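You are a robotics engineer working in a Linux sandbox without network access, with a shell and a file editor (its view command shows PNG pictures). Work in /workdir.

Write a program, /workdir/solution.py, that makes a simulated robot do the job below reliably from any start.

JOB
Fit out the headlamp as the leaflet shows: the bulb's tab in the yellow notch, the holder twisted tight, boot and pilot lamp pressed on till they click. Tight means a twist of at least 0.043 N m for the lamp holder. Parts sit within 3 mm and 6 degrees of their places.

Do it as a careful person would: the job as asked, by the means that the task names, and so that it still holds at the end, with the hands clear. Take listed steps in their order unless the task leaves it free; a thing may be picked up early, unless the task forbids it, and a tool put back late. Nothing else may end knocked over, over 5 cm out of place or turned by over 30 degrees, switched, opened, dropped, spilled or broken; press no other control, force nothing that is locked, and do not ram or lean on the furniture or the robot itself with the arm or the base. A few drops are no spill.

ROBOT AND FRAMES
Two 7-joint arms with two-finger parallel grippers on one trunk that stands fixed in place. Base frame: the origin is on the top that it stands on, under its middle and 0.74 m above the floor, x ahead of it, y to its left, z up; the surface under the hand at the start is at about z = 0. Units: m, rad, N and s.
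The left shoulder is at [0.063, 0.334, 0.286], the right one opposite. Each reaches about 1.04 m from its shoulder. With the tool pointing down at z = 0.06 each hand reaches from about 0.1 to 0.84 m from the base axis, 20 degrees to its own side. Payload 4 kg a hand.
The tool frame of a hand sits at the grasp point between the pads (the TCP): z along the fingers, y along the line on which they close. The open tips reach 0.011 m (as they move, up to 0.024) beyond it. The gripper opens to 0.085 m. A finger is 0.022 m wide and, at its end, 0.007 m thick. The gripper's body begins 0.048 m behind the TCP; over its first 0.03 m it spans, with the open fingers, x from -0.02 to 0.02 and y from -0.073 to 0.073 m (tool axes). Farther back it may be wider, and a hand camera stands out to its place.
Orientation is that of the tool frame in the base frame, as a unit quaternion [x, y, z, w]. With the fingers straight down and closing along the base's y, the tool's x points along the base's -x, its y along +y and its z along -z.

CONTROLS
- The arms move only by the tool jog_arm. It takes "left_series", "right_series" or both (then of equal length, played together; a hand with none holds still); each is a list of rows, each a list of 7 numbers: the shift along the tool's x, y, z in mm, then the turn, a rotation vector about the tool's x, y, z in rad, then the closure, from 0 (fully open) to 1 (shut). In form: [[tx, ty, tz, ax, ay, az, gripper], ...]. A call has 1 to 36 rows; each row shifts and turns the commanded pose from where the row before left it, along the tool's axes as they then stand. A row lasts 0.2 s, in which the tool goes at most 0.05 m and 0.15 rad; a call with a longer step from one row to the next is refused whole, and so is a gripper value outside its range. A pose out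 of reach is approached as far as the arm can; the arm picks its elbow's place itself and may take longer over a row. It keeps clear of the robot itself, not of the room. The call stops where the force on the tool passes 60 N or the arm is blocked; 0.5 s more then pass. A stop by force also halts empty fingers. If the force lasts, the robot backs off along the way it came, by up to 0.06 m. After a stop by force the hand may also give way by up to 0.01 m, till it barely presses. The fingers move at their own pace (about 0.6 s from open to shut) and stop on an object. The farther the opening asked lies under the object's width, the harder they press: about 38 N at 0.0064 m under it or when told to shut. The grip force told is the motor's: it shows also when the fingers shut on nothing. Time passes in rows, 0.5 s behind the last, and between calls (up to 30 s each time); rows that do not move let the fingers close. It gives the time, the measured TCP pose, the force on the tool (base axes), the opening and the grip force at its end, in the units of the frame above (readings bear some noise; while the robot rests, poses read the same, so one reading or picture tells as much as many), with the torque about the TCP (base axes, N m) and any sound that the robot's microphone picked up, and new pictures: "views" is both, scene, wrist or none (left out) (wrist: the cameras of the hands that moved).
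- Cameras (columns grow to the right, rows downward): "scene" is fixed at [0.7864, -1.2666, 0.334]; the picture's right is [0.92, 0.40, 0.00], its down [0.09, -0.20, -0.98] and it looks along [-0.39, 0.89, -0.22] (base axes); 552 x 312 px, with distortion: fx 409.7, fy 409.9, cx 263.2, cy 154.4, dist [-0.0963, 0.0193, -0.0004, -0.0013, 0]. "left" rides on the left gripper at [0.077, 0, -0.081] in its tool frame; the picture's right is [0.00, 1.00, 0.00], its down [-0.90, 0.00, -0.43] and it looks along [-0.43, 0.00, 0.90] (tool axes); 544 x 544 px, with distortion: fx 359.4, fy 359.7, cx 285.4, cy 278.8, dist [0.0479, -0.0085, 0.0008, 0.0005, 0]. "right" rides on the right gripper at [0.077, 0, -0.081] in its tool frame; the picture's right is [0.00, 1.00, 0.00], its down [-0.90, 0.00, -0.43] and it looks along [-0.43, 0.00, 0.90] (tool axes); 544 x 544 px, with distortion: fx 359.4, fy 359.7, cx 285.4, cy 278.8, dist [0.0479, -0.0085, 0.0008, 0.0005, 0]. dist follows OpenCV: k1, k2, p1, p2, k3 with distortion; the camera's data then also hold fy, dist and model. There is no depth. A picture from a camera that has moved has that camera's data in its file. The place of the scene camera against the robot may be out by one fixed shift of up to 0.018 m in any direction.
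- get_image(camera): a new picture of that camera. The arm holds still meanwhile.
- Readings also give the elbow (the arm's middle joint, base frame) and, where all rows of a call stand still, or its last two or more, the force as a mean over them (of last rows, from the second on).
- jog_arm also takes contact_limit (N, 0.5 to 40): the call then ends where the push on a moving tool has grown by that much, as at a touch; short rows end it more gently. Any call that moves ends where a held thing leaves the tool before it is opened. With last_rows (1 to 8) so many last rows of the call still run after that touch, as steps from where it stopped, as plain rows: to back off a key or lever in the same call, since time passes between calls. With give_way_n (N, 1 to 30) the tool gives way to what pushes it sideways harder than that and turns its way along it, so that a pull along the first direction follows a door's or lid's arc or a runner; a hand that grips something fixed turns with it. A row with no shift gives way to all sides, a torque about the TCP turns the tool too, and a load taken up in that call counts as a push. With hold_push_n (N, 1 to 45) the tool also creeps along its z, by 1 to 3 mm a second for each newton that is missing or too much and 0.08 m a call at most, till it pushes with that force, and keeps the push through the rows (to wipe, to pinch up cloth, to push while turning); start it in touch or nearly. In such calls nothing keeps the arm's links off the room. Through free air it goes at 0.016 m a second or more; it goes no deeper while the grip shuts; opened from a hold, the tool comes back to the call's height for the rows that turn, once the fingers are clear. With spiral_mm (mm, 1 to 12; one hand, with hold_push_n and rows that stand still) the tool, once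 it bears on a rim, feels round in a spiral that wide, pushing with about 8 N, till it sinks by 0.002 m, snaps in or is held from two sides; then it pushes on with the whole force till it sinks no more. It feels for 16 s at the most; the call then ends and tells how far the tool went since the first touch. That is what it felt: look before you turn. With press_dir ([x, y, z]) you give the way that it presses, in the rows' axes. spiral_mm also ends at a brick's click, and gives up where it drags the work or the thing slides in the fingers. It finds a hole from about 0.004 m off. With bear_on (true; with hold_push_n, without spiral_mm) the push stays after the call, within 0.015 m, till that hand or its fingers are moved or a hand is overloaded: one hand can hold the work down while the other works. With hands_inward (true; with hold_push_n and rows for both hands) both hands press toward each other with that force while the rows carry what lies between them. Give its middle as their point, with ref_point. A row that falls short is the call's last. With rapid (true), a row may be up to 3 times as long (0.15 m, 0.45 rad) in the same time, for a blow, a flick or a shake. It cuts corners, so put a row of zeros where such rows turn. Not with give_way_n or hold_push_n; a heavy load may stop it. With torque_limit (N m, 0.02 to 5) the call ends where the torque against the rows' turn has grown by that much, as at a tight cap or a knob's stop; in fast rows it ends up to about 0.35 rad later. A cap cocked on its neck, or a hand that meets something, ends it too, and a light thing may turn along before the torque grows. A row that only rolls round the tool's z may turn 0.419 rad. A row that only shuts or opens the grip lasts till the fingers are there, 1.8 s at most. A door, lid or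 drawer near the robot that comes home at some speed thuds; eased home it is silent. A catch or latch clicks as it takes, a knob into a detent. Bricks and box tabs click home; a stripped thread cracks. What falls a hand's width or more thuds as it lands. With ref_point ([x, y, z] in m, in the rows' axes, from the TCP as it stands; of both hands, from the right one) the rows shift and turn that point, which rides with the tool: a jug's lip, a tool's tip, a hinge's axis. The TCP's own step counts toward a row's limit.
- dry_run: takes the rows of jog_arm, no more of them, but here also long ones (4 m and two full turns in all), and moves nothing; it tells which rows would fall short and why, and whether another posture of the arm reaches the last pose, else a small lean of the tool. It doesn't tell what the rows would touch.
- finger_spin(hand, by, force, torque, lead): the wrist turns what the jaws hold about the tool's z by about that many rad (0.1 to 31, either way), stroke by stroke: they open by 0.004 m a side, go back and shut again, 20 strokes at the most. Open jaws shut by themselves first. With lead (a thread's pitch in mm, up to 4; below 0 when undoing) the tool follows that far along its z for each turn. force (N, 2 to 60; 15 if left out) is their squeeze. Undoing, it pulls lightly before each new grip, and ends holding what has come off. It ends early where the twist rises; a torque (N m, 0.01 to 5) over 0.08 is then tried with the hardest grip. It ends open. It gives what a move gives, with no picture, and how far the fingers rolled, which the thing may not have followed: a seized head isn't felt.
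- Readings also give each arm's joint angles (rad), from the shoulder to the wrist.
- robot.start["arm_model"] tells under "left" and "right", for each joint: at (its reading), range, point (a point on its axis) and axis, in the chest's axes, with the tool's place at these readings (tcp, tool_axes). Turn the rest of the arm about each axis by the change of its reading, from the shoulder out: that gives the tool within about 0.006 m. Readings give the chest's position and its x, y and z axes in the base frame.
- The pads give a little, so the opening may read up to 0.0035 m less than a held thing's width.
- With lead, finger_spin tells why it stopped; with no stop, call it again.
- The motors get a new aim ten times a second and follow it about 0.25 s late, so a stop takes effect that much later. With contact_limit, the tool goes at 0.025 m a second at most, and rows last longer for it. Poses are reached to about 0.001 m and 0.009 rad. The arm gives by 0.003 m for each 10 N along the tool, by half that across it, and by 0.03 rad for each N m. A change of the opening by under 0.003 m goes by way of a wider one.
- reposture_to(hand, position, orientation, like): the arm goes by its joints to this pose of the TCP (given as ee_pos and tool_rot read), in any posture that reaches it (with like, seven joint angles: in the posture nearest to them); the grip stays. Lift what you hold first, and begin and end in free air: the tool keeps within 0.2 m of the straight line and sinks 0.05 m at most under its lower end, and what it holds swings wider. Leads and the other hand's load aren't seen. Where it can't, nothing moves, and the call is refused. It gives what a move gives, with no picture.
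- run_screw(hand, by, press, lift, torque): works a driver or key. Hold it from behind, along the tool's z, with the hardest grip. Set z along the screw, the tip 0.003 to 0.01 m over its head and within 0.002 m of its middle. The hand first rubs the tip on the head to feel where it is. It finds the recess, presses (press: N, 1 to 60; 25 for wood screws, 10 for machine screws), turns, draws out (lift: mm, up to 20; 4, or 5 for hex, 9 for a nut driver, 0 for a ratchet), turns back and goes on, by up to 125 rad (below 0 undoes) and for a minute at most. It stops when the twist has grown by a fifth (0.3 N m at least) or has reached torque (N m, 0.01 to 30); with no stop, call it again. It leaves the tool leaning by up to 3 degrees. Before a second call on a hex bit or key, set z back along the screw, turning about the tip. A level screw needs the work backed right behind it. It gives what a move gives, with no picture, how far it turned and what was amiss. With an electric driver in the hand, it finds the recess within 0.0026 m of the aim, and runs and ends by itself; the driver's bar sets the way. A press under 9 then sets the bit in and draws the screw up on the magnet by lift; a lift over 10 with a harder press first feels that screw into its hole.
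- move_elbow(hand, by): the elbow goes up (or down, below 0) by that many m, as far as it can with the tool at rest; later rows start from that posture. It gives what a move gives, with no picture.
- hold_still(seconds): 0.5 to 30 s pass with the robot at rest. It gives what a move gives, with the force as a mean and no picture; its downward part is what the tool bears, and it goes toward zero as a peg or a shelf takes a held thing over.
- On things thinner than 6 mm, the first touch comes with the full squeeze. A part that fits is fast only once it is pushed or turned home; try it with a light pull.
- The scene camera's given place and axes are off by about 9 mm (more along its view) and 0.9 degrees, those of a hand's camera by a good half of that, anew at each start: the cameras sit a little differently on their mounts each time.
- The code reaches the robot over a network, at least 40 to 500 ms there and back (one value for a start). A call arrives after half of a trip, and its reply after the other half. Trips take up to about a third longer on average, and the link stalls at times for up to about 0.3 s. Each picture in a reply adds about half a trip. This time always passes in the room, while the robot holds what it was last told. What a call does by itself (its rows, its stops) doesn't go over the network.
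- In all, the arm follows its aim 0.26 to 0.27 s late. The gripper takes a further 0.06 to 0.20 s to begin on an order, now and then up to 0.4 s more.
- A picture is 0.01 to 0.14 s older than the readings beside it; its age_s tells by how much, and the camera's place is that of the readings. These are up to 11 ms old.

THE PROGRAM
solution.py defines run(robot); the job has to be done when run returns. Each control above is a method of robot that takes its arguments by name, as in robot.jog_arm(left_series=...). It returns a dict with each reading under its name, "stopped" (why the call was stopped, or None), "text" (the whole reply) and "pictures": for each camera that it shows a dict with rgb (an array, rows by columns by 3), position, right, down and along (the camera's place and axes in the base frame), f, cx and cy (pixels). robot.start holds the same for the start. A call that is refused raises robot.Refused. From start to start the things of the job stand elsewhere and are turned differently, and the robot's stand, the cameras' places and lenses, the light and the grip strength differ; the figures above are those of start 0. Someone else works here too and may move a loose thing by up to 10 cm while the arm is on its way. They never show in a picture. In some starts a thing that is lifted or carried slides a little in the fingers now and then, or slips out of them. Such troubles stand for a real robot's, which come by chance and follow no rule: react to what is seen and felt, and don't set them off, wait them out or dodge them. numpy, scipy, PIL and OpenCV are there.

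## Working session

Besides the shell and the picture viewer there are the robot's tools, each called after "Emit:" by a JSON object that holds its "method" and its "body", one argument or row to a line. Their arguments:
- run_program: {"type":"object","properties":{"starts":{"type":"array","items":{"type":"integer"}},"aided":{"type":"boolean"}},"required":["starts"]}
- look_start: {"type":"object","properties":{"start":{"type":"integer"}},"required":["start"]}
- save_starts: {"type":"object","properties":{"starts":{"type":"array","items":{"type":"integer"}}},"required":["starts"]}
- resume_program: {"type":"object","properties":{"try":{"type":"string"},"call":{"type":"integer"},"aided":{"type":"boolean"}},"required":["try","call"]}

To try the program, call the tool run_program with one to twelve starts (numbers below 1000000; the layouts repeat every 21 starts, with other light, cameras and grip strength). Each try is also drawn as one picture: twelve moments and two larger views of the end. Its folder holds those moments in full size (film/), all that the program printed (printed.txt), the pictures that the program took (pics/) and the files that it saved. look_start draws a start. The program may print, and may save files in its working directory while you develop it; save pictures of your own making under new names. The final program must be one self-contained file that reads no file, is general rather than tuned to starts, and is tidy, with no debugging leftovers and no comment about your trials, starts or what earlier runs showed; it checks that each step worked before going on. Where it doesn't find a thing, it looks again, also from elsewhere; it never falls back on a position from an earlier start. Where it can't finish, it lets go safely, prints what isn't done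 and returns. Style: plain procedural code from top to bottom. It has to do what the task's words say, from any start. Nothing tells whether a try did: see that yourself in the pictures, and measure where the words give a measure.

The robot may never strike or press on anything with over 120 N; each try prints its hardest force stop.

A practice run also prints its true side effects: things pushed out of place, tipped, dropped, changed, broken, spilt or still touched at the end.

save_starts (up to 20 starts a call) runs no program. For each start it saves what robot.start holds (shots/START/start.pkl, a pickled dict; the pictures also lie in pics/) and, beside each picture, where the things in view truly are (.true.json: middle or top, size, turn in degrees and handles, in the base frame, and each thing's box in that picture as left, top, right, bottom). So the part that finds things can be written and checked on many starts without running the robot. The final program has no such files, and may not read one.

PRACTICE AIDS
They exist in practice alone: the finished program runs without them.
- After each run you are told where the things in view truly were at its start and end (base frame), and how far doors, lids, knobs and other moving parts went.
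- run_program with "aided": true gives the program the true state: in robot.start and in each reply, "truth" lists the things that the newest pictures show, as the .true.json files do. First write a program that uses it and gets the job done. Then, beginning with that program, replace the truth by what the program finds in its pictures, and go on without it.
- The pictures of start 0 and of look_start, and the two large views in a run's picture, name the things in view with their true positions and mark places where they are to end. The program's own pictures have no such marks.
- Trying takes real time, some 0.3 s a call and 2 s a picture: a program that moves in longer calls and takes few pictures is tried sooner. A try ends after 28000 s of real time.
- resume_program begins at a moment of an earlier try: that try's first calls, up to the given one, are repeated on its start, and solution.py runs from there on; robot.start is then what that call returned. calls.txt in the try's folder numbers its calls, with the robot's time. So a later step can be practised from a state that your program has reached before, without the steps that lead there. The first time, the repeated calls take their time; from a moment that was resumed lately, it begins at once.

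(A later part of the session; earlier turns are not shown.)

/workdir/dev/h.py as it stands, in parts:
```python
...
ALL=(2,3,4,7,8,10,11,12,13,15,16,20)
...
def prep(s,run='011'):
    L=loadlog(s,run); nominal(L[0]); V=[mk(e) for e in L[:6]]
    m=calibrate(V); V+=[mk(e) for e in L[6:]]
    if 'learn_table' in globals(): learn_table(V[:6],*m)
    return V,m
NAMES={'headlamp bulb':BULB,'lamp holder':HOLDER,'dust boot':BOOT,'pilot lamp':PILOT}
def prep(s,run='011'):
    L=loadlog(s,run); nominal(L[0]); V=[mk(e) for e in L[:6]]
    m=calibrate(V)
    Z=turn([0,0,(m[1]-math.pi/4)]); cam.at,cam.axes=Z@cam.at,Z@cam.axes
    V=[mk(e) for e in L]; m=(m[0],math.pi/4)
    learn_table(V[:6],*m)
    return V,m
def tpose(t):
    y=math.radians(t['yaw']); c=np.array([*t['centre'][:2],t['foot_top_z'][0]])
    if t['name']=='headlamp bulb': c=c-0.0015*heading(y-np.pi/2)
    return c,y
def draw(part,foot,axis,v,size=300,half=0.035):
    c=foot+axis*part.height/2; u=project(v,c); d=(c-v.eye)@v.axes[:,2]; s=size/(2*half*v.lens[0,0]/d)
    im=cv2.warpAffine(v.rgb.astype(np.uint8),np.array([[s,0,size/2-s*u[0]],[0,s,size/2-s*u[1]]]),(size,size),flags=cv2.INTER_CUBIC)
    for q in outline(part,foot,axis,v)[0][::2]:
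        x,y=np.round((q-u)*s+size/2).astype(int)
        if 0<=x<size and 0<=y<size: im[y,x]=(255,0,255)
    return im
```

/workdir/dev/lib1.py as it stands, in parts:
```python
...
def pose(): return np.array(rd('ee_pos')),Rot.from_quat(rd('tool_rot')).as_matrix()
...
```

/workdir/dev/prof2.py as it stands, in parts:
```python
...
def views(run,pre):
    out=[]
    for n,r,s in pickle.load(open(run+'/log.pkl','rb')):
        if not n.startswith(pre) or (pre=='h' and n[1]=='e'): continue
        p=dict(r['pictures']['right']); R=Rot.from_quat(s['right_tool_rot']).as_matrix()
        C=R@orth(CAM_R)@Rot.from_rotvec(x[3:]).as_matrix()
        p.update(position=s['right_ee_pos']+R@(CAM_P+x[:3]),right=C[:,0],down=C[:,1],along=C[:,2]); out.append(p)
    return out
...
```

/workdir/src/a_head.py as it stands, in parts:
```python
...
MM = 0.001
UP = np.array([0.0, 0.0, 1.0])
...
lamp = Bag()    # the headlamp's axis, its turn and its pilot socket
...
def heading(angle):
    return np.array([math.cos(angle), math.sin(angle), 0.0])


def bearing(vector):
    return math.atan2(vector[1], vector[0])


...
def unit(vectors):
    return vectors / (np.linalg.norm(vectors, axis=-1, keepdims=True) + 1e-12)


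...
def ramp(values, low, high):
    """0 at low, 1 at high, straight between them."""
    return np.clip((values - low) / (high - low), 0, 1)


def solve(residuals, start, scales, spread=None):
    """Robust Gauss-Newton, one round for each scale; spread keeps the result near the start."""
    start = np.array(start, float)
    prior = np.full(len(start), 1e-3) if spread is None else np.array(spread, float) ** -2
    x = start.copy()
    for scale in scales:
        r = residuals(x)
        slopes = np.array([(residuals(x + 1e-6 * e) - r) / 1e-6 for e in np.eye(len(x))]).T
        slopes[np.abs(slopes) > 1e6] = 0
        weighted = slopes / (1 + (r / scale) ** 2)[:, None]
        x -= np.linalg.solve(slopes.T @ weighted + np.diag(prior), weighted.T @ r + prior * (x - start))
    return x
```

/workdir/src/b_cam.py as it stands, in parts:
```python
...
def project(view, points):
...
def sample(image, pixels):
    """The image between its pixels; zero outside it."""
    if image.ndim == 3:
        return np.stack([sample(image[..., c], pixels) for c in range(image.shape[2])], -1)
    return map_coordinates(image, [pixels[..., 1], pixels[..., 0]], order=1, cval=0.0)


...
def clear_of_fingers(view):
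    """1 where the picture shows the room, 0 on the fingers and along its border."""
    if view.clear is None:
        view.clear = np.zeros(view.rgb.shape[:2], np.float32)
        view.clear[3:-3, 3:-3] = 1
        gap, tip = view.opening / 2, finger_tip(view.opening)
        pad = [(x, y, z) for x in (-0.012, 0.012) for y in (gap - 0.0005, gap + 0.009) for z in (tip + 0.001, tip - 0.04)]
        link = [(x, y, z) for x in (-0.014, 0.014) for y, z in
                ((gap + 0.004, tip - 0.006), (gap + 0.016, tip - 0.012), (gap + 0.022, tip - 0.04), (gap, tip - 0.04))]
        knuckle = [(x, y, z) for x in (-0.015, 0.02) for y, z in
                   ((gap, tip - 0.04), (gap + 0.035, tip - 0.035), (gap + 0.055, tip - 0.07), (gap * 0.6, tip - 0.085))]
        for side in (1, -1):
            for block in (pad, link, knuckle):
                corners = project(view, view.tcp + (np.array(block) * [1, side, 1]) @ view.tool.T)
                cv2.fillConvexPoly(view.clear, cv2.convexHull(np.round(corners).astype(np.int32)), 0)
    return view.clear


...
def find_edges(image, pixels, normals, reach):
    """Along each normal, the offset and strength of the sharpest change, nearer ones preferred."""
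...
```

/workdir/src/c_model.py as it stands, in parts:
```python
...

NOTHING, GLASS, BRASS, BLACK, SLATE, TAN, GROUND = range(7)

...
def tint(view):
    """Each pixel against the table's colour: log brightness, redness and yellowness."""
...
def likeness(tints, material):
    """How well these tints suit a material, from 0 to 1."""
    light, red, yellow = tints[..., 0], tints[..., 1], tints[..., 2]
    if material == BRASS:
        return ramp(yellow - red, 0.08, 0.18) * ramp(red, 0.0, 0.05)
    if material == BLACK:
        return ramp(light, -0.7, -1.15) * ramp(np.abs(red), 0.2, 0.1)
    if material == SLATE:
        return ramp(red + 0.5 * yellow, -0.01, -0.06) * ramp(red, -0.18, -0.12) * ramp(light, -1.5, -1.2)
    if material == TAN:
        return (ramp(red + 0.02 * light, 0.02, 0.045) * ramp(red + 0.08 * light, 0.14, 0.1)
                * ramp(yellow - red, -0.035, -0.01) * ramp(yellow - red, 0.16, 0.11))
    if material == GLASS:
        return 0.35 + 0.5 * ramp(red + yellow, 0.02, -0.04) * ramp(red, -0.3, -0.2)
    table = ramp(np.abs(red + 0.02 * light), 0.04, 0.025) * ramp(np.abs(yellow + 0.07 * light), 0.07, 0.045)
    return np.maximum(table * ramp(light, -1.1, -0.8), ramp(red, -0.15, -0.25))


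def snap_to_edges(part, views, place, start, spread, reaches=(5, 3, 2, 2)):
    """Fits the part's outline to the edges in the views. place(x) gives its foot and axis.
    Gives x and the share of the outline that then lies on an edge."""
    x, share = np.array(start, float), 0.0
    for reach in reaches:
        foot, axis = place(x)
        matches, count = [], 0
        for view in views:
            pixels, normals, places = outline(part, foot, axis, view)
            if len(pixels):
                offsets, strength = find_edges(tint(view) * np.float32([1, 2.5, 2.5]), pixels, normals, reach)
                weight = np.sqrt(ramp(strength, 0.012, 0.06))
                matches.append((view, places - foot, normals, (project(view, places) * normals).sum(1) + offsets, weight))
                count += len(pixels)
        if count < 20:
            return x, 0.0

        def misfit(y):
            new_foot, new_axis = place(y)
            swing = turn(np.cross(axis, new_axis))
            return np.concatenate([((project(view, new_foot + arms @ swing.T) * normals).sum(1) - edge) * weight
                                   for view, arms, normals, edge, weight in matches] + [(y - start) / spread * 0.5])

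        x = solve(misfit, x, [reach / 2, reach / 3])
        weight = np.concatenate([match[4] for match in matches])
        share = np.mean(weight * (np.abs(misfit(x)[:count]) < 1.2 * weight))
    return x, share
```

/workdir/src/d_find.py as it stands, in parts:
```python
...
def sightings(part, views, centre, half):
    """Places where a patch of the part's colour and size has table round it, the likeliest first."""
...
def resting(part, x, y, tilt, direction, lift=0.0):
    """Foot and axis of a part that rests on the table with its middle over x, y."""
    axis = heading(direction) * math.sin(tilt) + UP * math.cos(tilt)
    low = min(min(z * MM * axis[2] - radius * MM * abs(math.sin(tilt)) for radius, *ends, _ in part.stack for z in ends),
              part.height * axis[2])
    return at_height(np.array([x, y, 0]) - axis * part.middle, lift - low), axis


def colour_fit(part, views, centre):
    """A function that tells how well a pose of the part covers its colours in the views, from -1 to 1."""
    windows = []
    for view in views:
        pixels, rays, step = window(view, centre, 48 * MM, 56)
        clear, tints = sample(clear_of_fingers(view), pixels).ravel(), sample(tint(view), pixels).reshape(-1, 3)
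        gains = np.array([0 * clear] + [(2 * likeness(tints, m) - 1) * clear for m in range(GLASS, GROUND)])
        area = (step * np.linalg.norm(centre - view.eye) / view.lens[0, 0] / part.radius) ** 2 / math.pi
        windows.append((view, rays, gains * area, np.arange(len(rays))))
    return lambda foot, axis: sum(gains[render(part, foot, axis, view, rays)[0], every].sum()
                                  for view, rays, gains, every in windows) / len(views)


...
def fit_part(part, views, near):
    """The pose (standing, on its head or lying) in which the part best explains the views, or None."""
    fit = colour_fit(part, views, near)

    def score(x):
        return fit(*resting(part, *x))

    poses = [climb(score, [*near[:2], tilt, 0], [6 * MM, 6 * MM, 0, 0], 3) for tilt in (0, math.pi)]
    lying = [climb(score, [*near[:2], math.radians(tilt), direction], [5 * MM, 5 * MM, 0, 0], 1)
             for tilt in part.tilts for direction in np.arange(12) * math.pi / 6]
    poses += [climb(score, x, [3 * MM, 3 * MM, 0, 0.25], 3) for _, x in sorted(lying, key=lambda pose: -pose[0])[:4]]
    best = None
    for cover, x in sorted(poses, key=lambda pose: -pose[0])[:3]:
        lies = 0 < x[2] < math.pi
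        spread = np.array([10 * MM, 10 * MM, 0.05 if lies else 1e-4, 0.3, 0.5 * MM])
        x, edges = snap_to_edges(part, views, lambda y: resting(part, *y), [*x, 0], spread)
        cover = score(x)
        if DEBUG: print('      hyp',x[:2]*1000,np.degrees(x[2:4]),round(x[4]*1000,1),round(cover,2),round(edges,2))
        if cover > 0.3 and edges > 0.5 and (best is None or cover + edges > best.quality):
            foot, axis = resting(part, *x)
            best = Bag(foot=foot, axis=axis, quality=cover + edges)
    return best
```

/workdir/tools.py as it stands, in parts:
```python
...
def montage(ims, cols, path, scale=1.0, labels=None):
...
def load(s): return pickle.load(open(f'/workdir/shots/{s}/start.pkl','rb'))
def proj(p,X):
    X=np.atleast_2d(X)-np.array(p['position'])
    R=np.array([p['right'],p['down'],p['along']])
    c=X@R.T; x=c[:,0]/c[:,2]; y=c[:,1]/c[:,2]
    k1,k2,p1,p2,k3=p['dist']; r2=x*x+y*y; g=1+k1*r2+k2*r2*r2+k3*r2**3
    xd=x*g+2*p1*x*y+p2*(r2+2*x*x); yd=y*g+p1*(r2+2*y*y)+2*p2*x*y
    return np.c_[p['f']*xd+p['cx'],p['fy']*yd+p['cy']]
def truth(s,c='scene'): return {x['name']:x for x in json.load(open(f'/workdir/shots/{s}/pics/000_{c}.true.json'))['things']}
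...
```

```bash
cd /workdir; cat > dev/t_fit.py <<'E'
exec(open('/workdir/dev/h.py').read())
def one(s,n,part,vs):
    t=vs[-1].T[n]; t0=time.time()
    P=sightings(part,vs,np.array(t['centre'])+[0.02,0.02,0],0.15)
    if not P: print(s,n,'NOT SEEN'); return
    f=fit_part(part,vs,P[0])
    if f is None: print(s,n,[v.name for v in vs],'NO FIT'); return
    c=f.foot+f.axis*part.height/2
    print(s,n[-6:],[v.name.split('/')[-1] for v in vs],'err',(c-t['centre'])*1000,'tilt',round(np.degrees(np.arccos(f.axis[2]))),t['tilt'],'q %.2f'%f.quality,'t %.1f'%(time.time()-t0))
    return f
ims=[]
for s in map(int,sys.argv[1].split(',')):
    V,m=prep(s); lamp.at=tpose(V[2].T['headlamp'])[0]
    for n,part in NAMES.items():
        vs=[v for v in V if v.name in (n+'/look1',n+'/look2',n+'/lying') and n in v.T]
        groups={}
        for v in vs: groups.setdefault(tuple(v.T[n]['centre']),[]).append(v)
        for g in groups.values():
            DEBUG=g[0].T[n]['tilt']>0 or (s,n) in ((16,'pilot lamp'),(8,'headlamp bulb'))
            f=one(s,n,part,g[-2:])
            if DEBUG and f: ims+=[draw(part,f.foot,f.axis,v) for v in g[-2:]]
if ims: montage(ims,5,'tmp/a.png')
E
python dev/t_fit.py 3,8,11,16,10
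```

```text
      sighting bulb [ 236. -358.   25.] 0.6
      hyp [ 227.99 -355.96] [ 73.59 208.86] -3.8 0.91 0.63
      hyp [ 227.95 -355.94] [ 73.43 209.38] -4.0 0.91 0.65
      hyp [ 227.07 -356.05] [116.26  -7.5 ] -0.5 0.38 0.33
3 p bulb ['lying', 'lying'] err [-0.03 -0.29 -4.45] tilt 73 76 q 1.56 t 1.7
3 holder ['look1', 'look2'] err [ 0.26 -0.28 -0.89] tilt 0 0 q 1.64 t 1.2
3 t boot ['look1', 'look2'] err [ 0.85  0.16 -0.57] tilt 0 0 q 1.67 t 1.2
3 t lamp ['look1', 'look2'] err [ 0.87 -0.81  0.28] tilt 0 0 q 2.12 t 1.1
      sighting bulb [ 245. -356.   25.] 0.92
      hyp [ 252.01 -353.73] [0. 0.] 5.1 1.28 0.68
      hyp [ 237.21 -357.58] [110.36 369.35] 0.5 0.72 0.5
      hyp [ 236.33 -357.03] [114.31   5.32] 0.2 0.66 0.44
8 p bulb ['look1', 'look2'] err [-0.99  0.27 -2.24] tilt 0 3 q 1.96 t 1.6
8 holder ['look1', 'look2'] err [ 0.33 -0.55 -1.16] tilt 0 0 q 1.70 t 1.2
8 t boot ['look1', 'look2'] err [ 0.53 -0.52  0.33] tilt 0 0 q 1.73 t 1.4
8 t lamp ['look1', 'look2'] err [ 0.8   0.01 -1.6 ] tilt 0 0 q 2.06 t 1.0
11 p bulb ['look1'] err [-2.23  1.04 -0.84] tilt 0 0 q 1.87 t 0.8
      sighting bulb [ 300. -592.   25.] 0.79
      hyp [ 290.46 -588.56] [180.    -0.02] 1.9 0.86 0.78
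      hyp [ 287.83 -589.9 ] [114.36  36.67] 0.1 0.48 0.51
      hyp [ 287.24 -590.05] [112.03  40.29] -0.3 0.51 0.53
11 p bulb ['look2'] err [ 2.46 -0.56  0.91] tilt 180 180 q 1.64 t 0.9
      sighting bulb [ 292. -591.   25.] 0.63
      hyp [ 286.92 -587.44] [180.   -0.2] -0.6 0.85 0.89
      hyp [ 292.5  -589.75] [-0.  0.] -0.3 0.53 0.5
      hyp [ 293.87 -587.78] [69.98 88.9 ] 4.9 0.11 0.35
11 p bulb ['look2'] err [ 0.92 -0.44 -0.57] tilt 180 180 q 1.74 t 0.8
11 holder ['look1', 'look2'] err [0.21 0.31 0.16] tilt 0 0 q 1.62 t 1.1
      sighting lamp holder [ 523. -672.   12.] 0.8
      hyp [ 526.92 -673.27] [109.42   6.42] 1.4 0.94 0.88
      hyp [ 526.93 -673.28] [109.38   6.52] 1.4 0.94 0.89
      hyp [ 529.13 -672.28] [94.88  3.35] -3.2 0.77 0.6
11 holder ['lying', 'lying'] err [-0.57 -0.42  2.04] tilt 109 110 q 1.83 t 1.2
11 t boot ['look1', 'look2'] err [-0.65  0.79  0.96] tilt 0 0 q 1.60 t 1.3
11 t lamp ['look1', 'look2'] err [0.04 0.02 0.52] tilt 0 0 q 2.29 t 1.0
16 p bulb ['look1', 'look2'] err [-0.8  -1.16  2.47] tilt 0 0 q 1.93 t 1.2
16 holder ['look1', 'look2'] err [-1.29  0.97  0.55] tilt 0 0 q 1.63 t 1.0
16 t boot ['look1', 'look2'] err [-0.71  0.28  1.08] tilt 0 0 q 1.61 t 1.3
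      sighting pilot lamp [ 345. -346.   25.] 0.63
      sighting pilot lamp [ 437. -330.   25.] 0.19
      sighting pilot lamp [ 381. -298.   25.] 0.15
      hyp [ 351.   -342.17] [-0.  0.] 3.9 0.33 0.65
      hyp [ 337.67 -345.98] [87.64 90.03] -0.9 0.08 0.38
      hyp [ 336.62 -346.16] [92.31 93.  ] -0.6 0.09 0.44
16 t lamp ['look1', 'look2'] err [-0.   -0.17  2.42] tilt 0 1 q 0.98 t 1.0
10 p bulb ['look1', 'look2'] err [ 1.11  1.54 -1.99] tilt 0 0 q 1.75 t 1.3
10 holder ['look1'] err [-0.49  1.92 -3.52] tilt 0 0 q 1.62 t 0.5
10 holder ['look2', 'look2'] err [0.59 0.46 0.82] tilt 0 0 q 1.60 t 1.2
10 dust boot ['dust boot/look1', 'dust boot/look2'] NO FIT
10 t lamp ['look1', 'look2'] err [-5.88  3.    2.01] tilt 58 0 q 2.07 t 1.1
```

View /workdir/tmp/a.png

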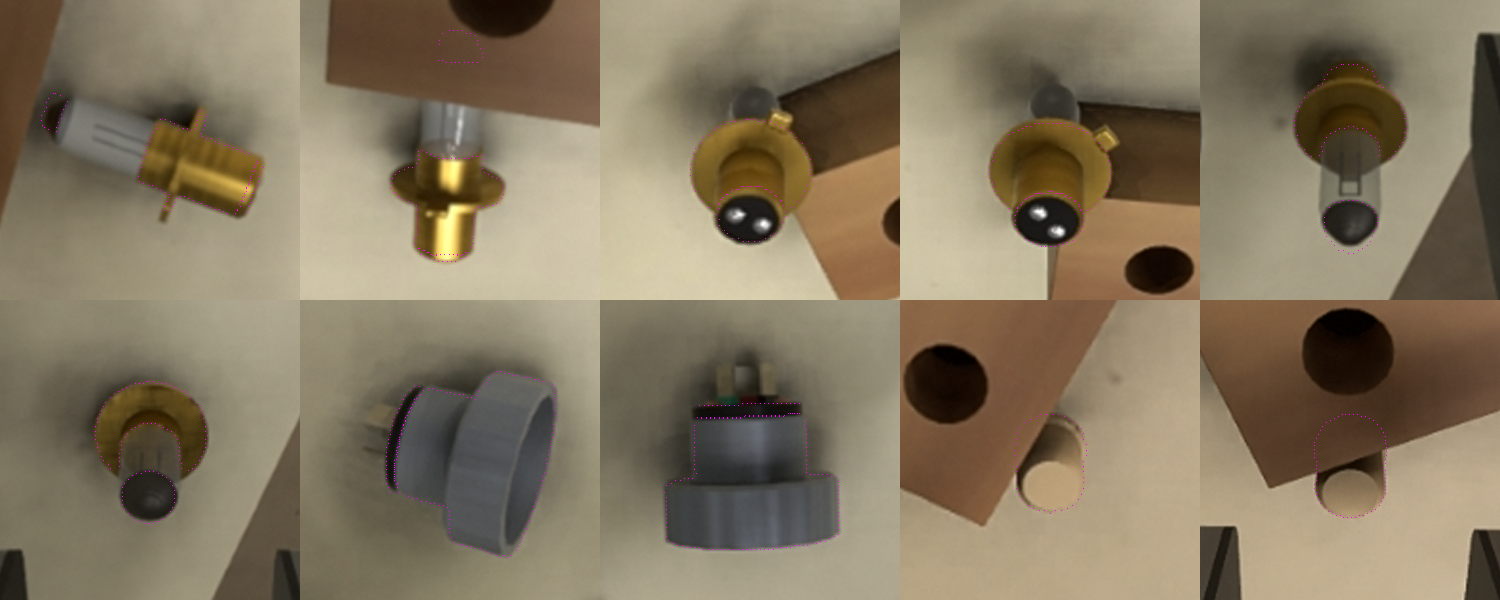

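```bash
cd /workdir; python - <<'E'
exec(open('/workdir/dev/h.py').read())
V,m=prep(10); lamp.at=tpose(V[2].T['headlamp'])[0]; n='dust boot'; DEBUG=True
vs=[v for v in V if v.name in (n+'/look1',n+'/look2')]
P=sightings(BOOT,vs,np.array(vs[0].T[n]['centre']),0.15); print(vs[0].T[n]['centre'],vs[1].T[n]['centre']); fit_part(BOOT,vs,P[0])
ims=[(v.rgb*(0.5+0.5*clear_of_fingers(v)[...,None])+60*(1-clear_of_fingers(v)[...,None])*[1,0,0]).astype(np.uint8) for v in vs+[V[0],[v for v in V if v.name=='headlamp bulb/over'][0]]]
im=np.array(Image.open('shots/0/pics/000_scene.png').convert('RGB')); print(im.shape)
s=load(0); p=s['pictures']['scene']; im=cv2.resize(p['rgb'],None,fx=4,fy=4,interpolation=cv2.INTER_CUBIC)
R=Rotation.from_quat(s['right_tool_rot']).as_matrix()
for q in [(0,0,0),(0.077,0,-0.081),(0.11,0,-0.081),(0.11,0,-0.11),(0,0,-0.1)]:
    u=proj(p,s['right_ee_pos']+R@q)[0]*4; cv2.circle(im,tuple(u.astype(int)),4,(255,0,0),-1); print(u)
ims.append(im[0:544,450:994]); ims.append(im[0:544,1150:1694])
montage(ims,3,'tmp/a.png')
# leaflet distances
for s in range(21):
    T={}
    for c in ('left','right','scene'):
        T.update(truth(s,c))
    t=T['leaflet']; y=np.radians(t['yaw']); out=[]
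    for n in list(NAMES)+['headlamp']:
        if n in T:
            d=np.array(T[n]['centre'])-t['centre']; out.append((round(float(d@heading(y)),2),round(float(d@heading(y+np.pi/2)+t['size'][1]/2),3)))
    print(s,t['centre'],t['yaw'],t['size'],out)
E
```

```text
      sighting dust boot [ 361. -621.   14.] 0.91
[0.361, -0.623, 0.015] [0.361, -0.623, 0.015]
      hyp [ 365.64 -625.52] [117.4  218.76] -4.7 0.93 0.44
      hyp [ 366.12 -625.74] [115.94 217.91] -4.1 0.92 0.43
      hyp [ 365.03 -626.66] [116.13  56.97] -4.2 0.89 0.44
(312, 552, 3)
[906.36 388.84]
[755.42 206.75]
[695.95 207.96]
[693.59 144.32]
[902.51 159.91]
0 [0.604, -0.235, 0.133] -47.0 [0.42, 0.193, 0.265] [(-0.15, -0.11), (0.35, -0.198), (0.33, -0.102), (0.03, -0.315), (0.11, -0.177)]
1 [0.65, -0.302, 0.133] -42.0 [0.42, 0.193, 0.265] [(0.01, -0.322), (0.17, -0.334), (-0.16, -0.093), (-0.07, -0.294), (0.0, -0.168)]
2 [0.351, 0.547, 0.133] 45.0 [0.42, 0.193, 0.265] [(-0.15, -0.111), (0.18, -0.205), (0.3, -0.069), (-0.23, -0.065), (0.05, -0.161)]
3 [0.578, -0.246, 0.133] -49.0 [0.42, 0.193, 0.265] [(-0.14, -0.228), (0.29, -0.295), (0.3, -0.007), (0.14, -0.331), (0.12, -0.148)]
4 [0.619, -0.258, 0.133] -26.0 [0.42, 0.193, 0.265] [(-0.14, -0.114), (0.1, -0.36), (0.25, -0.166), (-0.22, -0.036), (-0.02, -0.186)]
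5 [0.574, -0.277, 0.133] -45.0 [0.42, 0.193, 0.265] [(0.11, -0.288), (0.25, -0.203), (0.22, -0.293), (-0.2, -0.1), (0.09, -0.13)]
6 [0.586, -0.229, 0.133] -31.0 [0.42, 0.193, 0.265] [(-0.09, -0.081), (0.19, -0.256), (0.01, -0.349), (0.12, -0.369), (0.05, -0.203)]
7 [0.667, -0.297, 0.133] -46.0 [0.42, 0.193, 0.265] [(-0.21, -0.348), (0.18, -0.096), (0.26, -0.086), (-0.22, -0.156), (0.01, -0.185)]
8 [0.665, -0.304, 0.133] -61.0 [0.42, 0.193, 0.265] [(-0.16, -0.288), (0.01, -0.309), (0.28, -0.174), (-0.16, -0.145), (0.08, -0.166)]
9 [0.693, -0.386, 0.133] -57.0 [0.42, 0.193, 0.265] [(-0.24, -0.133), (0.11, -0.291), (0.16, -0.184), (-0.08, -0.3), (-0.02, -0.152)]
10 [0.656, -0.323, 0.133] -66.0 [0.42, 0.193, 0.265] [(-0.21, -0.118), (0.03, -0.318), (0.15, -0.295), (0.3, -0.137), (0.08, -0.153)]
11 [0.581, -0.223, 0.133] -49.0 [0.42, 0.193, 0.265] [(0.14, -0.337), (0.31, -0.162), (0.36, -0.062), (-0.14, -0.203), (0.14, -0.163)]
12 [0.627, -0.254, 0.133] -37.0 [0.42, 0.193, 0.265] [(-0.11, -0.155), (0.23, -0.218), (0.07, -0.334), (0.13, -0.084), (0.03, -0.191)]
13 [0.679, -0.318, 0.133] -50.0 [0.42, 0.193, 0.265] [(-0.17, -0.307), (0.2, -0.219), (0.11, -0.323), (-0.2, -0.134), (0.01, -0.173)]
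14 [0.633, -0.289, 0.133] -43.0 [0.42, 0.193, 0.265] [(-0.11, -0.082), (0.25, -0.197), (0.24, -0.125), (-0.19, -0.313), (0.03, -0.16)]
15 [0.727, -0.355, 0.133] -54.0 [0.42, 0.193, 0.265] [(-0.24, -0.175), (-0.1, -0.349), (0.17, -0.185), (-0.18, -0.308), (-0.03, -0.195)]
16 [0.621, -0.26, 0.133] -48.0 [0.42, 0.193, 0.265] [(0.16, -0.047), (0.18, -0.338), (0.32, -0.21), (-0.12, -0.159), (0.08, -0.175)]Traceback (most recent call last):
  File "<stdin>", line 18, in <module>
KeyError: 'leaflet'
```

View /workdir/tmp/a.png

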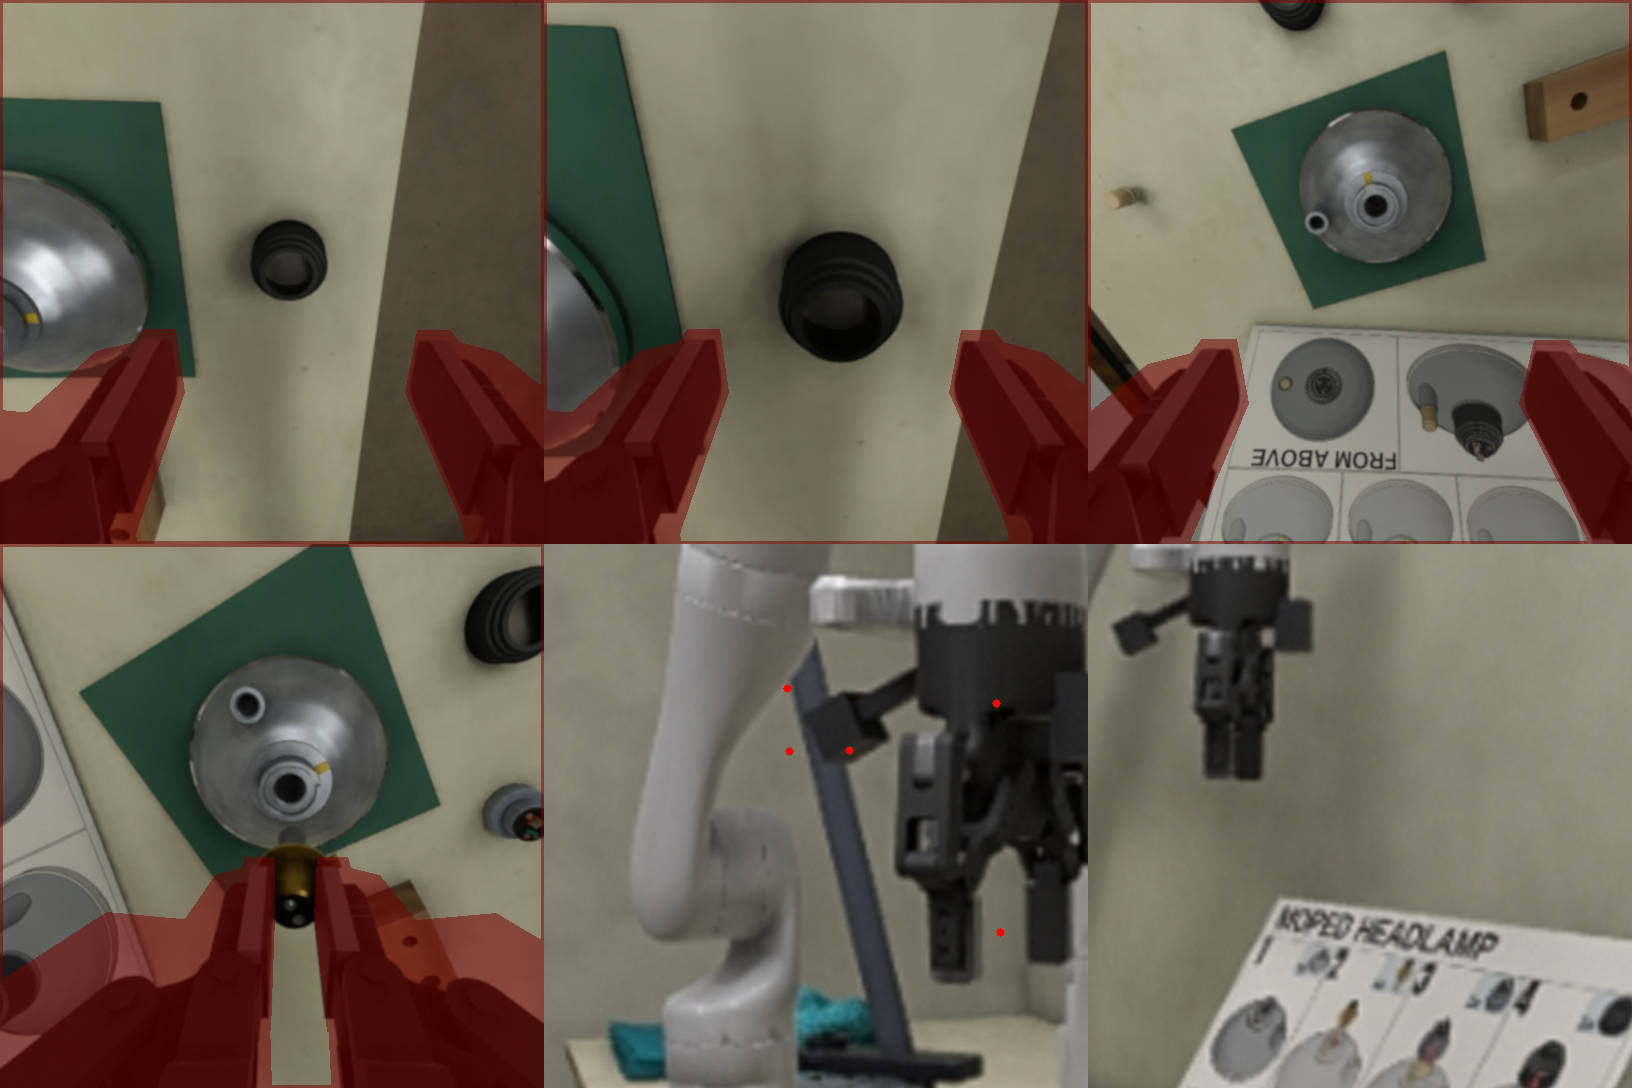

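```bash
cd /workdir; python - <<'E'
s=open('src/b_cam.py').read()
a=s.index('        link = ['); b=s.index('        for side in (1, -1):\n            for block')
s=s[:a]+'''        link = [(x, y, z) for x in (-0.008, 0.008) for y, z in
                ((gap + 0.004, tip - 0.006), (gap + 0.014, tip - 0.012), (gap + 0.02, tip - 0.04), (gap + 0.004, tip - 0.04))]
        knuckle = [(x, y, z) for x in (-0.005, 0.02) for y, z in
                   ((gap, tip - 0.04), (gap + 0.025, tip - 0.036), (0.075, -0.045), (0.075, -0.065), (gap * 0.7, -0.065))]
'''+s[b:]
open('src/b_cam.py','w').write(s)
s=open('src/c_model.py').read()
s=s.replace("[(y - start) / spread * 0.5])","[(y - start) / spread * trust])")
s=s.replace('''            return x, 0.0

        def misfit(y):''','''            return x, 0.0

        def misfit(y):''')
s=s.replace('''        x = solve(misfit, x, [reach / 2, reach / 3])
''','''        x = solve(misfit, x, [reach / 2, reach / 3], spread / math.sqrt(count / 12), start)
''').replace(" + [(y - start) / spread * trust])",")").replace("misfit(x)[:count]","misfit(x)")
open('src/c_model.py','w').write(s)
s=open('src/a_head.py').read()
s=s.replace('''def solve(residuals, start, scales, spread=None):
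    """Robust Gauss-Newton, one round for each scale; spread keeps the result near the start."""
    start = np.array(start, float)
    prior = np.full(len(start), 1e-3) if spread is None else np.array(spread, float) ** -2
    x = start.copy()
''','''def solve(residuals, start, scales, spread=30.0, expected=None):
    """Robust Gauss-Newton, one round for each scale. spread keeps the result near what is expected."""
    x = np.array(start, float)
    expected = x.copy() if expected is None else np.array(expected, float)
    prior = np.ones(len(x)) / np.square(spread)
''').replace("prior * (x - start)","prior * (x - expected)")
open('src/a_head.py','w').write(s)
s=open('src/d_find.py').read()
s=s.replace("for _, x in sorted(lying, key=lambda pose: -pose[0])[:4]]","for _, x in sorted(lying, key=lambda pose: -pose[0])[:3]]")
s=s.replace("    for cover, x in sorted(poses, key=lambda pose: -pose[0])[:3]:","    for _, x in poses:")
s=s.replace("0.05 if lies else 1e-4, 0.3, 0.5 * MM])","0.05 if lies else 1e-4, 0.3, 1.5 * MM])")
s=s.replace('''        if cover > 0.3 and edges > 0.5 and (best is None or cover + edges > best.quality):
            foot, axis = resting(part, *x)
            best = Bag(foot=foot, axis=axis, quality=cover + edges)''','''        quality = cover + 1.5 * edges + (0.1 if x[2] < 0.5 else 0) - 30 * max(0, -x[4])
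        if cover > 0.3 and edges > 0.5 and (best is None or quality > best.quality):
            foot, axis = resting(part, *x)
            best = Bag(foot=foot, axis=axis, quality=quality)''')
s=s.replace('''        gains = np.array([0 * clear]''','''        clear = clear * (1 - likeness(tints, WOOD))
        gains = np.array([0 * clear]''')
open('src/d_find.py','w').write(s)
s=open('src/c_model.py').read()
s=s.replace("TAN, GROUND = range(7)","TAN, GROUND, WOOD = range(8)")
s=s.replace('''    if material == GLASS:''','''    if material == WOOD:
        return ramp(red + 0.08 * light, 0.1, 0.14) * ramp(yellow - red, 0.1, 0.04)
    if material == GLASS:''')
open('src/c_model.py','w').write(s)
E
cat > src/e_lamp.py <<'E'

# ---------------------------------------------------------------- finding the headlamp, and the parts' turns

RIM_TOP = 14 * MM
SOCKET_OUT, SOCKET_TOP, SOCKET_RADIUS = 50.3 * MM, 61.4 * MM, 9.2 * MM


def circle(centre, radius, angles):
    angles = np.asarray(angles)[..., None]
    return centre + radius * (np.cos(angles) * [1, 0, 0] + np.sin(angles) * [0, 1, 0])


def socket_place():
    return lamp.at + heading(lamp.yaw) * SOCKET_OUT


def ring_fit(views, centre, radius, weights, reaches):
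    """Fits a level circle to the edges in the views. Gives its centre and the share of it that was seen."""
    angles, share = np.arange(120) * math.pi / 60, 0.0
    for reach in reaches:
        matches = []
        for view in views:
            pixels = project(view, circle(centre, radius, angles))
            normals = unit(np.roll(pixels, 1, 0) - np.roll(pixels, -1, 0))[:, ::-1] * [-1, 1]
            offsets, strength = find_edges(tint(view) * np.float32(weights), pixels, normals, reach)
            clear = np.minimum(*(sample(clear_of_fingers(view), pixels + side * normals) for side in (3, -3)))
            matches.append((view, normals, (pixels * normals).sum(1) + offsets, (clear > 0.9) * ramp(strength, 0.02, 0.08)))

        def misfit(x):
            points = circle(centre + [*x, 0], radius, angles)
            return np.concatenate([((project(view, points) * normals).sum(1) - edge) * weight
                                   for view, normals, edge, weight in matches])

        shift = solve(misfit, [0, 0], [reach / 2, reach / 3, reach / 4], 0.01)
        weight = np.concatenate([match[3] for match in matches])
        share = np.mean(weight * (np.abs(misfit(shift)) < 1.3 * weight))
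        centre = centre + [*shift, 0]
    return centre, share

E
cat > dev/t_ring.py <<'E'
exec(open('/workdir/dev/h.py').read())
D=[]
for s in ALL:
    V,m=prep(s); c,y=tpose(V[2].T['headlamp']); c[2]=0
    vs=V[:7]
    for v in vs: tint(v); clear_of_fingers(v)
    D.append((s,c,y,vs))
ang=np.arange(120)*np.pi/60
def fit(name,off,r,z,wts):
    cs=[c+heading(y)*off for s,c,y,vs in D]
    for it,reach in enumerate((5,4,3,2,2)):
        J=[];R=[];W=[]
        for k,(s,c,y,vs) in enumerate(D):
            for v in vs:
                P=circle(cs[k]+UP*z,r,ang); px=project(v,P); nn=unit(np.roll(px,1,0)-np.roll(px,-1,0))[:,::-1]*[-1,1]
                o,st=find_edges(tint(v)*np.float32(wts),px,nn,reach); d=lambda e:((project(v,P+e*MM)-px)*nn).sum(1)
                j=np.zeros((120,2+2*len(D))); j[:,0]=d(circle(0,1,ang)); j[:,1]=d(UP); j[:,2+2*k]=d(np.array([1.,0,0])); j[:,3+2*k]=d(np.array([0,1.,0]))
                J.append(j);R.append(o);W.append(ramp(st,.02,.08))
        J,R,W=map(np.concatenate,(J,R,W)); x=np.zeros(J.shape[1])
        for _ in range(5):
            w=W/(1+((R-J@x)/0.7)**2); x=np.linalg.solve(J.T@(J*w[:,None]),J.T@(w*R))
        r+=x[0]*MM; z+=x[1]*MM; cs=[c+[x[2+2*k]*MM,x[3+2*k]*MM,0] for k,c in enumerate(cs)]
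    print(name,wts,'r',r*1000,'z',z*1000,'med',np.median(np.abs(R))); return np.array(cs)
a=fit('rim',0,0.068,0.014,(0.3,2.5,2.5)); a2=fit('rim',0,0.068,0.014,(1,2.5,2.5))
b=fit('hole',0,0.0086,0.066,(1,0,0)); c=fit('sock',0.0503,0.0092,0.0614,(1,1,1)); d=fit('sockhole',0.0503,0.0058,0.061,(1,0,0))
print('rim-hole',((a-b)*1000)[:,:2].T); print('rim2-hole',((a2-b)*1000)[:,:2].T);print('sock-sockhole',((c-d)*1000)[:,:2].T); print('dist',np.linalg.norm(d-b,axis=1)*1000); print('yaw',np.degrees([bearing(p-q)-x[2] for p,q,x in zip(d,b,D)]))
print('hole-truth',((b-[x[1] for x in D])*1000)[:,:2].T)
E
python dev/t_ring.py; python dev/t_fit.py 3,8,16,10 | grep -v sighting
```

```text
rim (0.3, 2.5, 2.5) r 68.49331369994238 z 16.759919674173904 med 0.2999076172709465
rim (1, 2.5, 2.5) r 68.36874391426869 z 16.722434307796792 med 0.29106423258781433
hole (1, 0, 0) r 8.75507643196901 z 65.52066017593505 med 0.39952174946665764
sock (1, 1, 1) r 9.29262199572992 z 61.658479750897385 med 0.3398100808262825
sockhole (1, 0, 0) r 5.634813904262407 z 60.6528760800426 med 0.420027706772089
rim-hole [[-0.26  0.14  0.16  0.1  -0.19  0.26  0.16  0.11 -0.17  0.29  0.32  0.21]
 [ 0.25  0.28  0.14  0.28  0.34  0.59  0.4   0.49  0.31  0.39  0.15  0.53]]
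rim2-hole [[-0.21  0.08  0.12  0.05 -0.23  0.25  0.12  0.05 -0.17  0.22  0.29  0.13]
 [ 0.18  0.22  0.11  0.22  0.3   0.54  0.35  0.41  0.3   0.32  0.13  0.44]]
sock-sockhole [[ 0.13 -0.03 -0.07 -0.09 -0.1  -0.05 -0.   -0.17 -0.11 -0.03 -0.25 -0.17]
 [ 0.07  0.13 -0.14 -0.01 -0.05  0.22 -0.03  0.   -0.13 -0.03  0.02  0.03]]
dist [49.93 50.24 50.06 50.16 49.99 50.31 49.92 50.03 49.76 50.22 50.29 50.16]
yaw [-0.04  0.08  0.17  0.16  0.    0.38  0.41  0.15  0.66  0.18  0.21  0.04]
hole-truth [[ 0.44  0.38 -0.22  0.06  0.53 -0.33 -0.27 -0.12 -0.17  0.14 -0.42  0.14]
 [ 0.05  0.17  0.08  0.07 -0.41 -0.59 -0.51 -0.67  0.   -0.04 -0.12  0.14]]
      hyp [ 241.84 -355.24] [0. 0.] -0.2 -0.57 0.16
      hyp [ 228.35 -355.18] [180.   0.] -0.1 0.05 0.25
      hyp [ 228.69 -356.25] [ 77.17 206.18] -0.8 1.01 0.56
      hyp [ 228.66 -356.18] [ 77.28 206.57] -0.9 1.01 0.57
      hyp [ 233.95 -351.99] [112.3 186.1] -0.4 0.49 0.35
3 p bulb ['lying', 'lying'] err [ 1.13 -0.94 -2.52] tilt 77 76 q 1.84 t 1.5
3 holder ['look1', 'look2'] err [ 0.37 -0.39 -0.57] tilt 0 0 q 2.29 t 1.1
3 t boot ['look1', 'look2'] err [ 0.87  0.16 -0.54] tilt 0 0 q 2.23 t 1.4
3 t lamp ['look1', 'look2'] err [ 0.38 -0.19 -1.13] tilt 0 0 q 2.69 t 1.1
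      hyp [ 248.58 -354.24] [-0. -0.] 0.6 1.21 0.56
      hyp [ 235.31 -357.76] [180.   0.] -0.1 0.57 0.39
      hyp [ 235.46 -358.5 ] [112.15  31.73] -0.1 0.77 0.43
      hyp [ 234.17 -359.18] [111.82 103.3 ] 0.0 0.73 0.4
      hyp [ 241.62 -357.84] [75.6  23.23] 0.2 0.75 0.5
8 p bulb ['look1', 'look2'] err [-4.42 -0.24 -6.74] tilt 0 3 q 2.14 t 1.5
8 holder ['look1', 'look2'] err [ 0.48 -0.68 -0.69] tilt 0 0 q 2.35 t 1.4
8 t boot ['look1', 'look2'] err [ 0.33 -0.37 -0.14] tilt 0 0 q 2.29 t 1.7
8 t lamp ['look1', 'look2'] err [ 0.83  0.01 -1.53] tilt 0 0 q 2.63 t 1.3
16 p bulb ['look1', 'look2'] err [-1.96 -0.88  0.17] tilt 0 0 q 2.37 t 1.8
16 holder ['look1', 'look2'] err [-1.51  1.17 -0.06] tilt 0 0 q 2.27 t 1.6
16 t boot ['look1', 'look2'] err [-0.91  0.42  0.46] tilt 0 0 q 2.14 t 1.8
      hyp [ 349.22 -343.53] [ 0. -0.] 0.4 0.72 0.59
      hyp [ 339.62 -342.97] [180.   0.] -0.0 0.3 0.31
      hyp [ 338.53 -343.08] [ 89.93 266.22] 0.0 0.44 0.28
      hyp [ 337.1  -345.77] [89.98 91.72] 0.0 0.38 0.43
      hyp [ 344.78 -341.34] [89.97 13.57] 0.0 0.45 0.36
16 t lamp ['look1', 'look2'] err [-1.78 -1.53 -1.06] tilt 0 1 q 1.70 t 1.3
10 p bulb ['look1', 'look2'] err [ 1.22  1.34 -1.34] tilt 0 0 q 2.15 t 1.5
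10 holder ['look1'] err [ 0.43  1.28 -0.84] tilt 0 0 q 2.24 t 0.6
10 holder ['look2', 'look2'] err [0.36 0.65 0.25] tilt 0 0 q 2.19 t 1.2
10 t boot ['look1', 'look2'] err [ 0.81  0.15 -1.03] tilt 0 0 q 2.19 t 1.7
10 t lamp ['look1', 'look2'] err [-0.53 -0.24 -1.13] tilt 0 0 q 2.58 t 1.3
```

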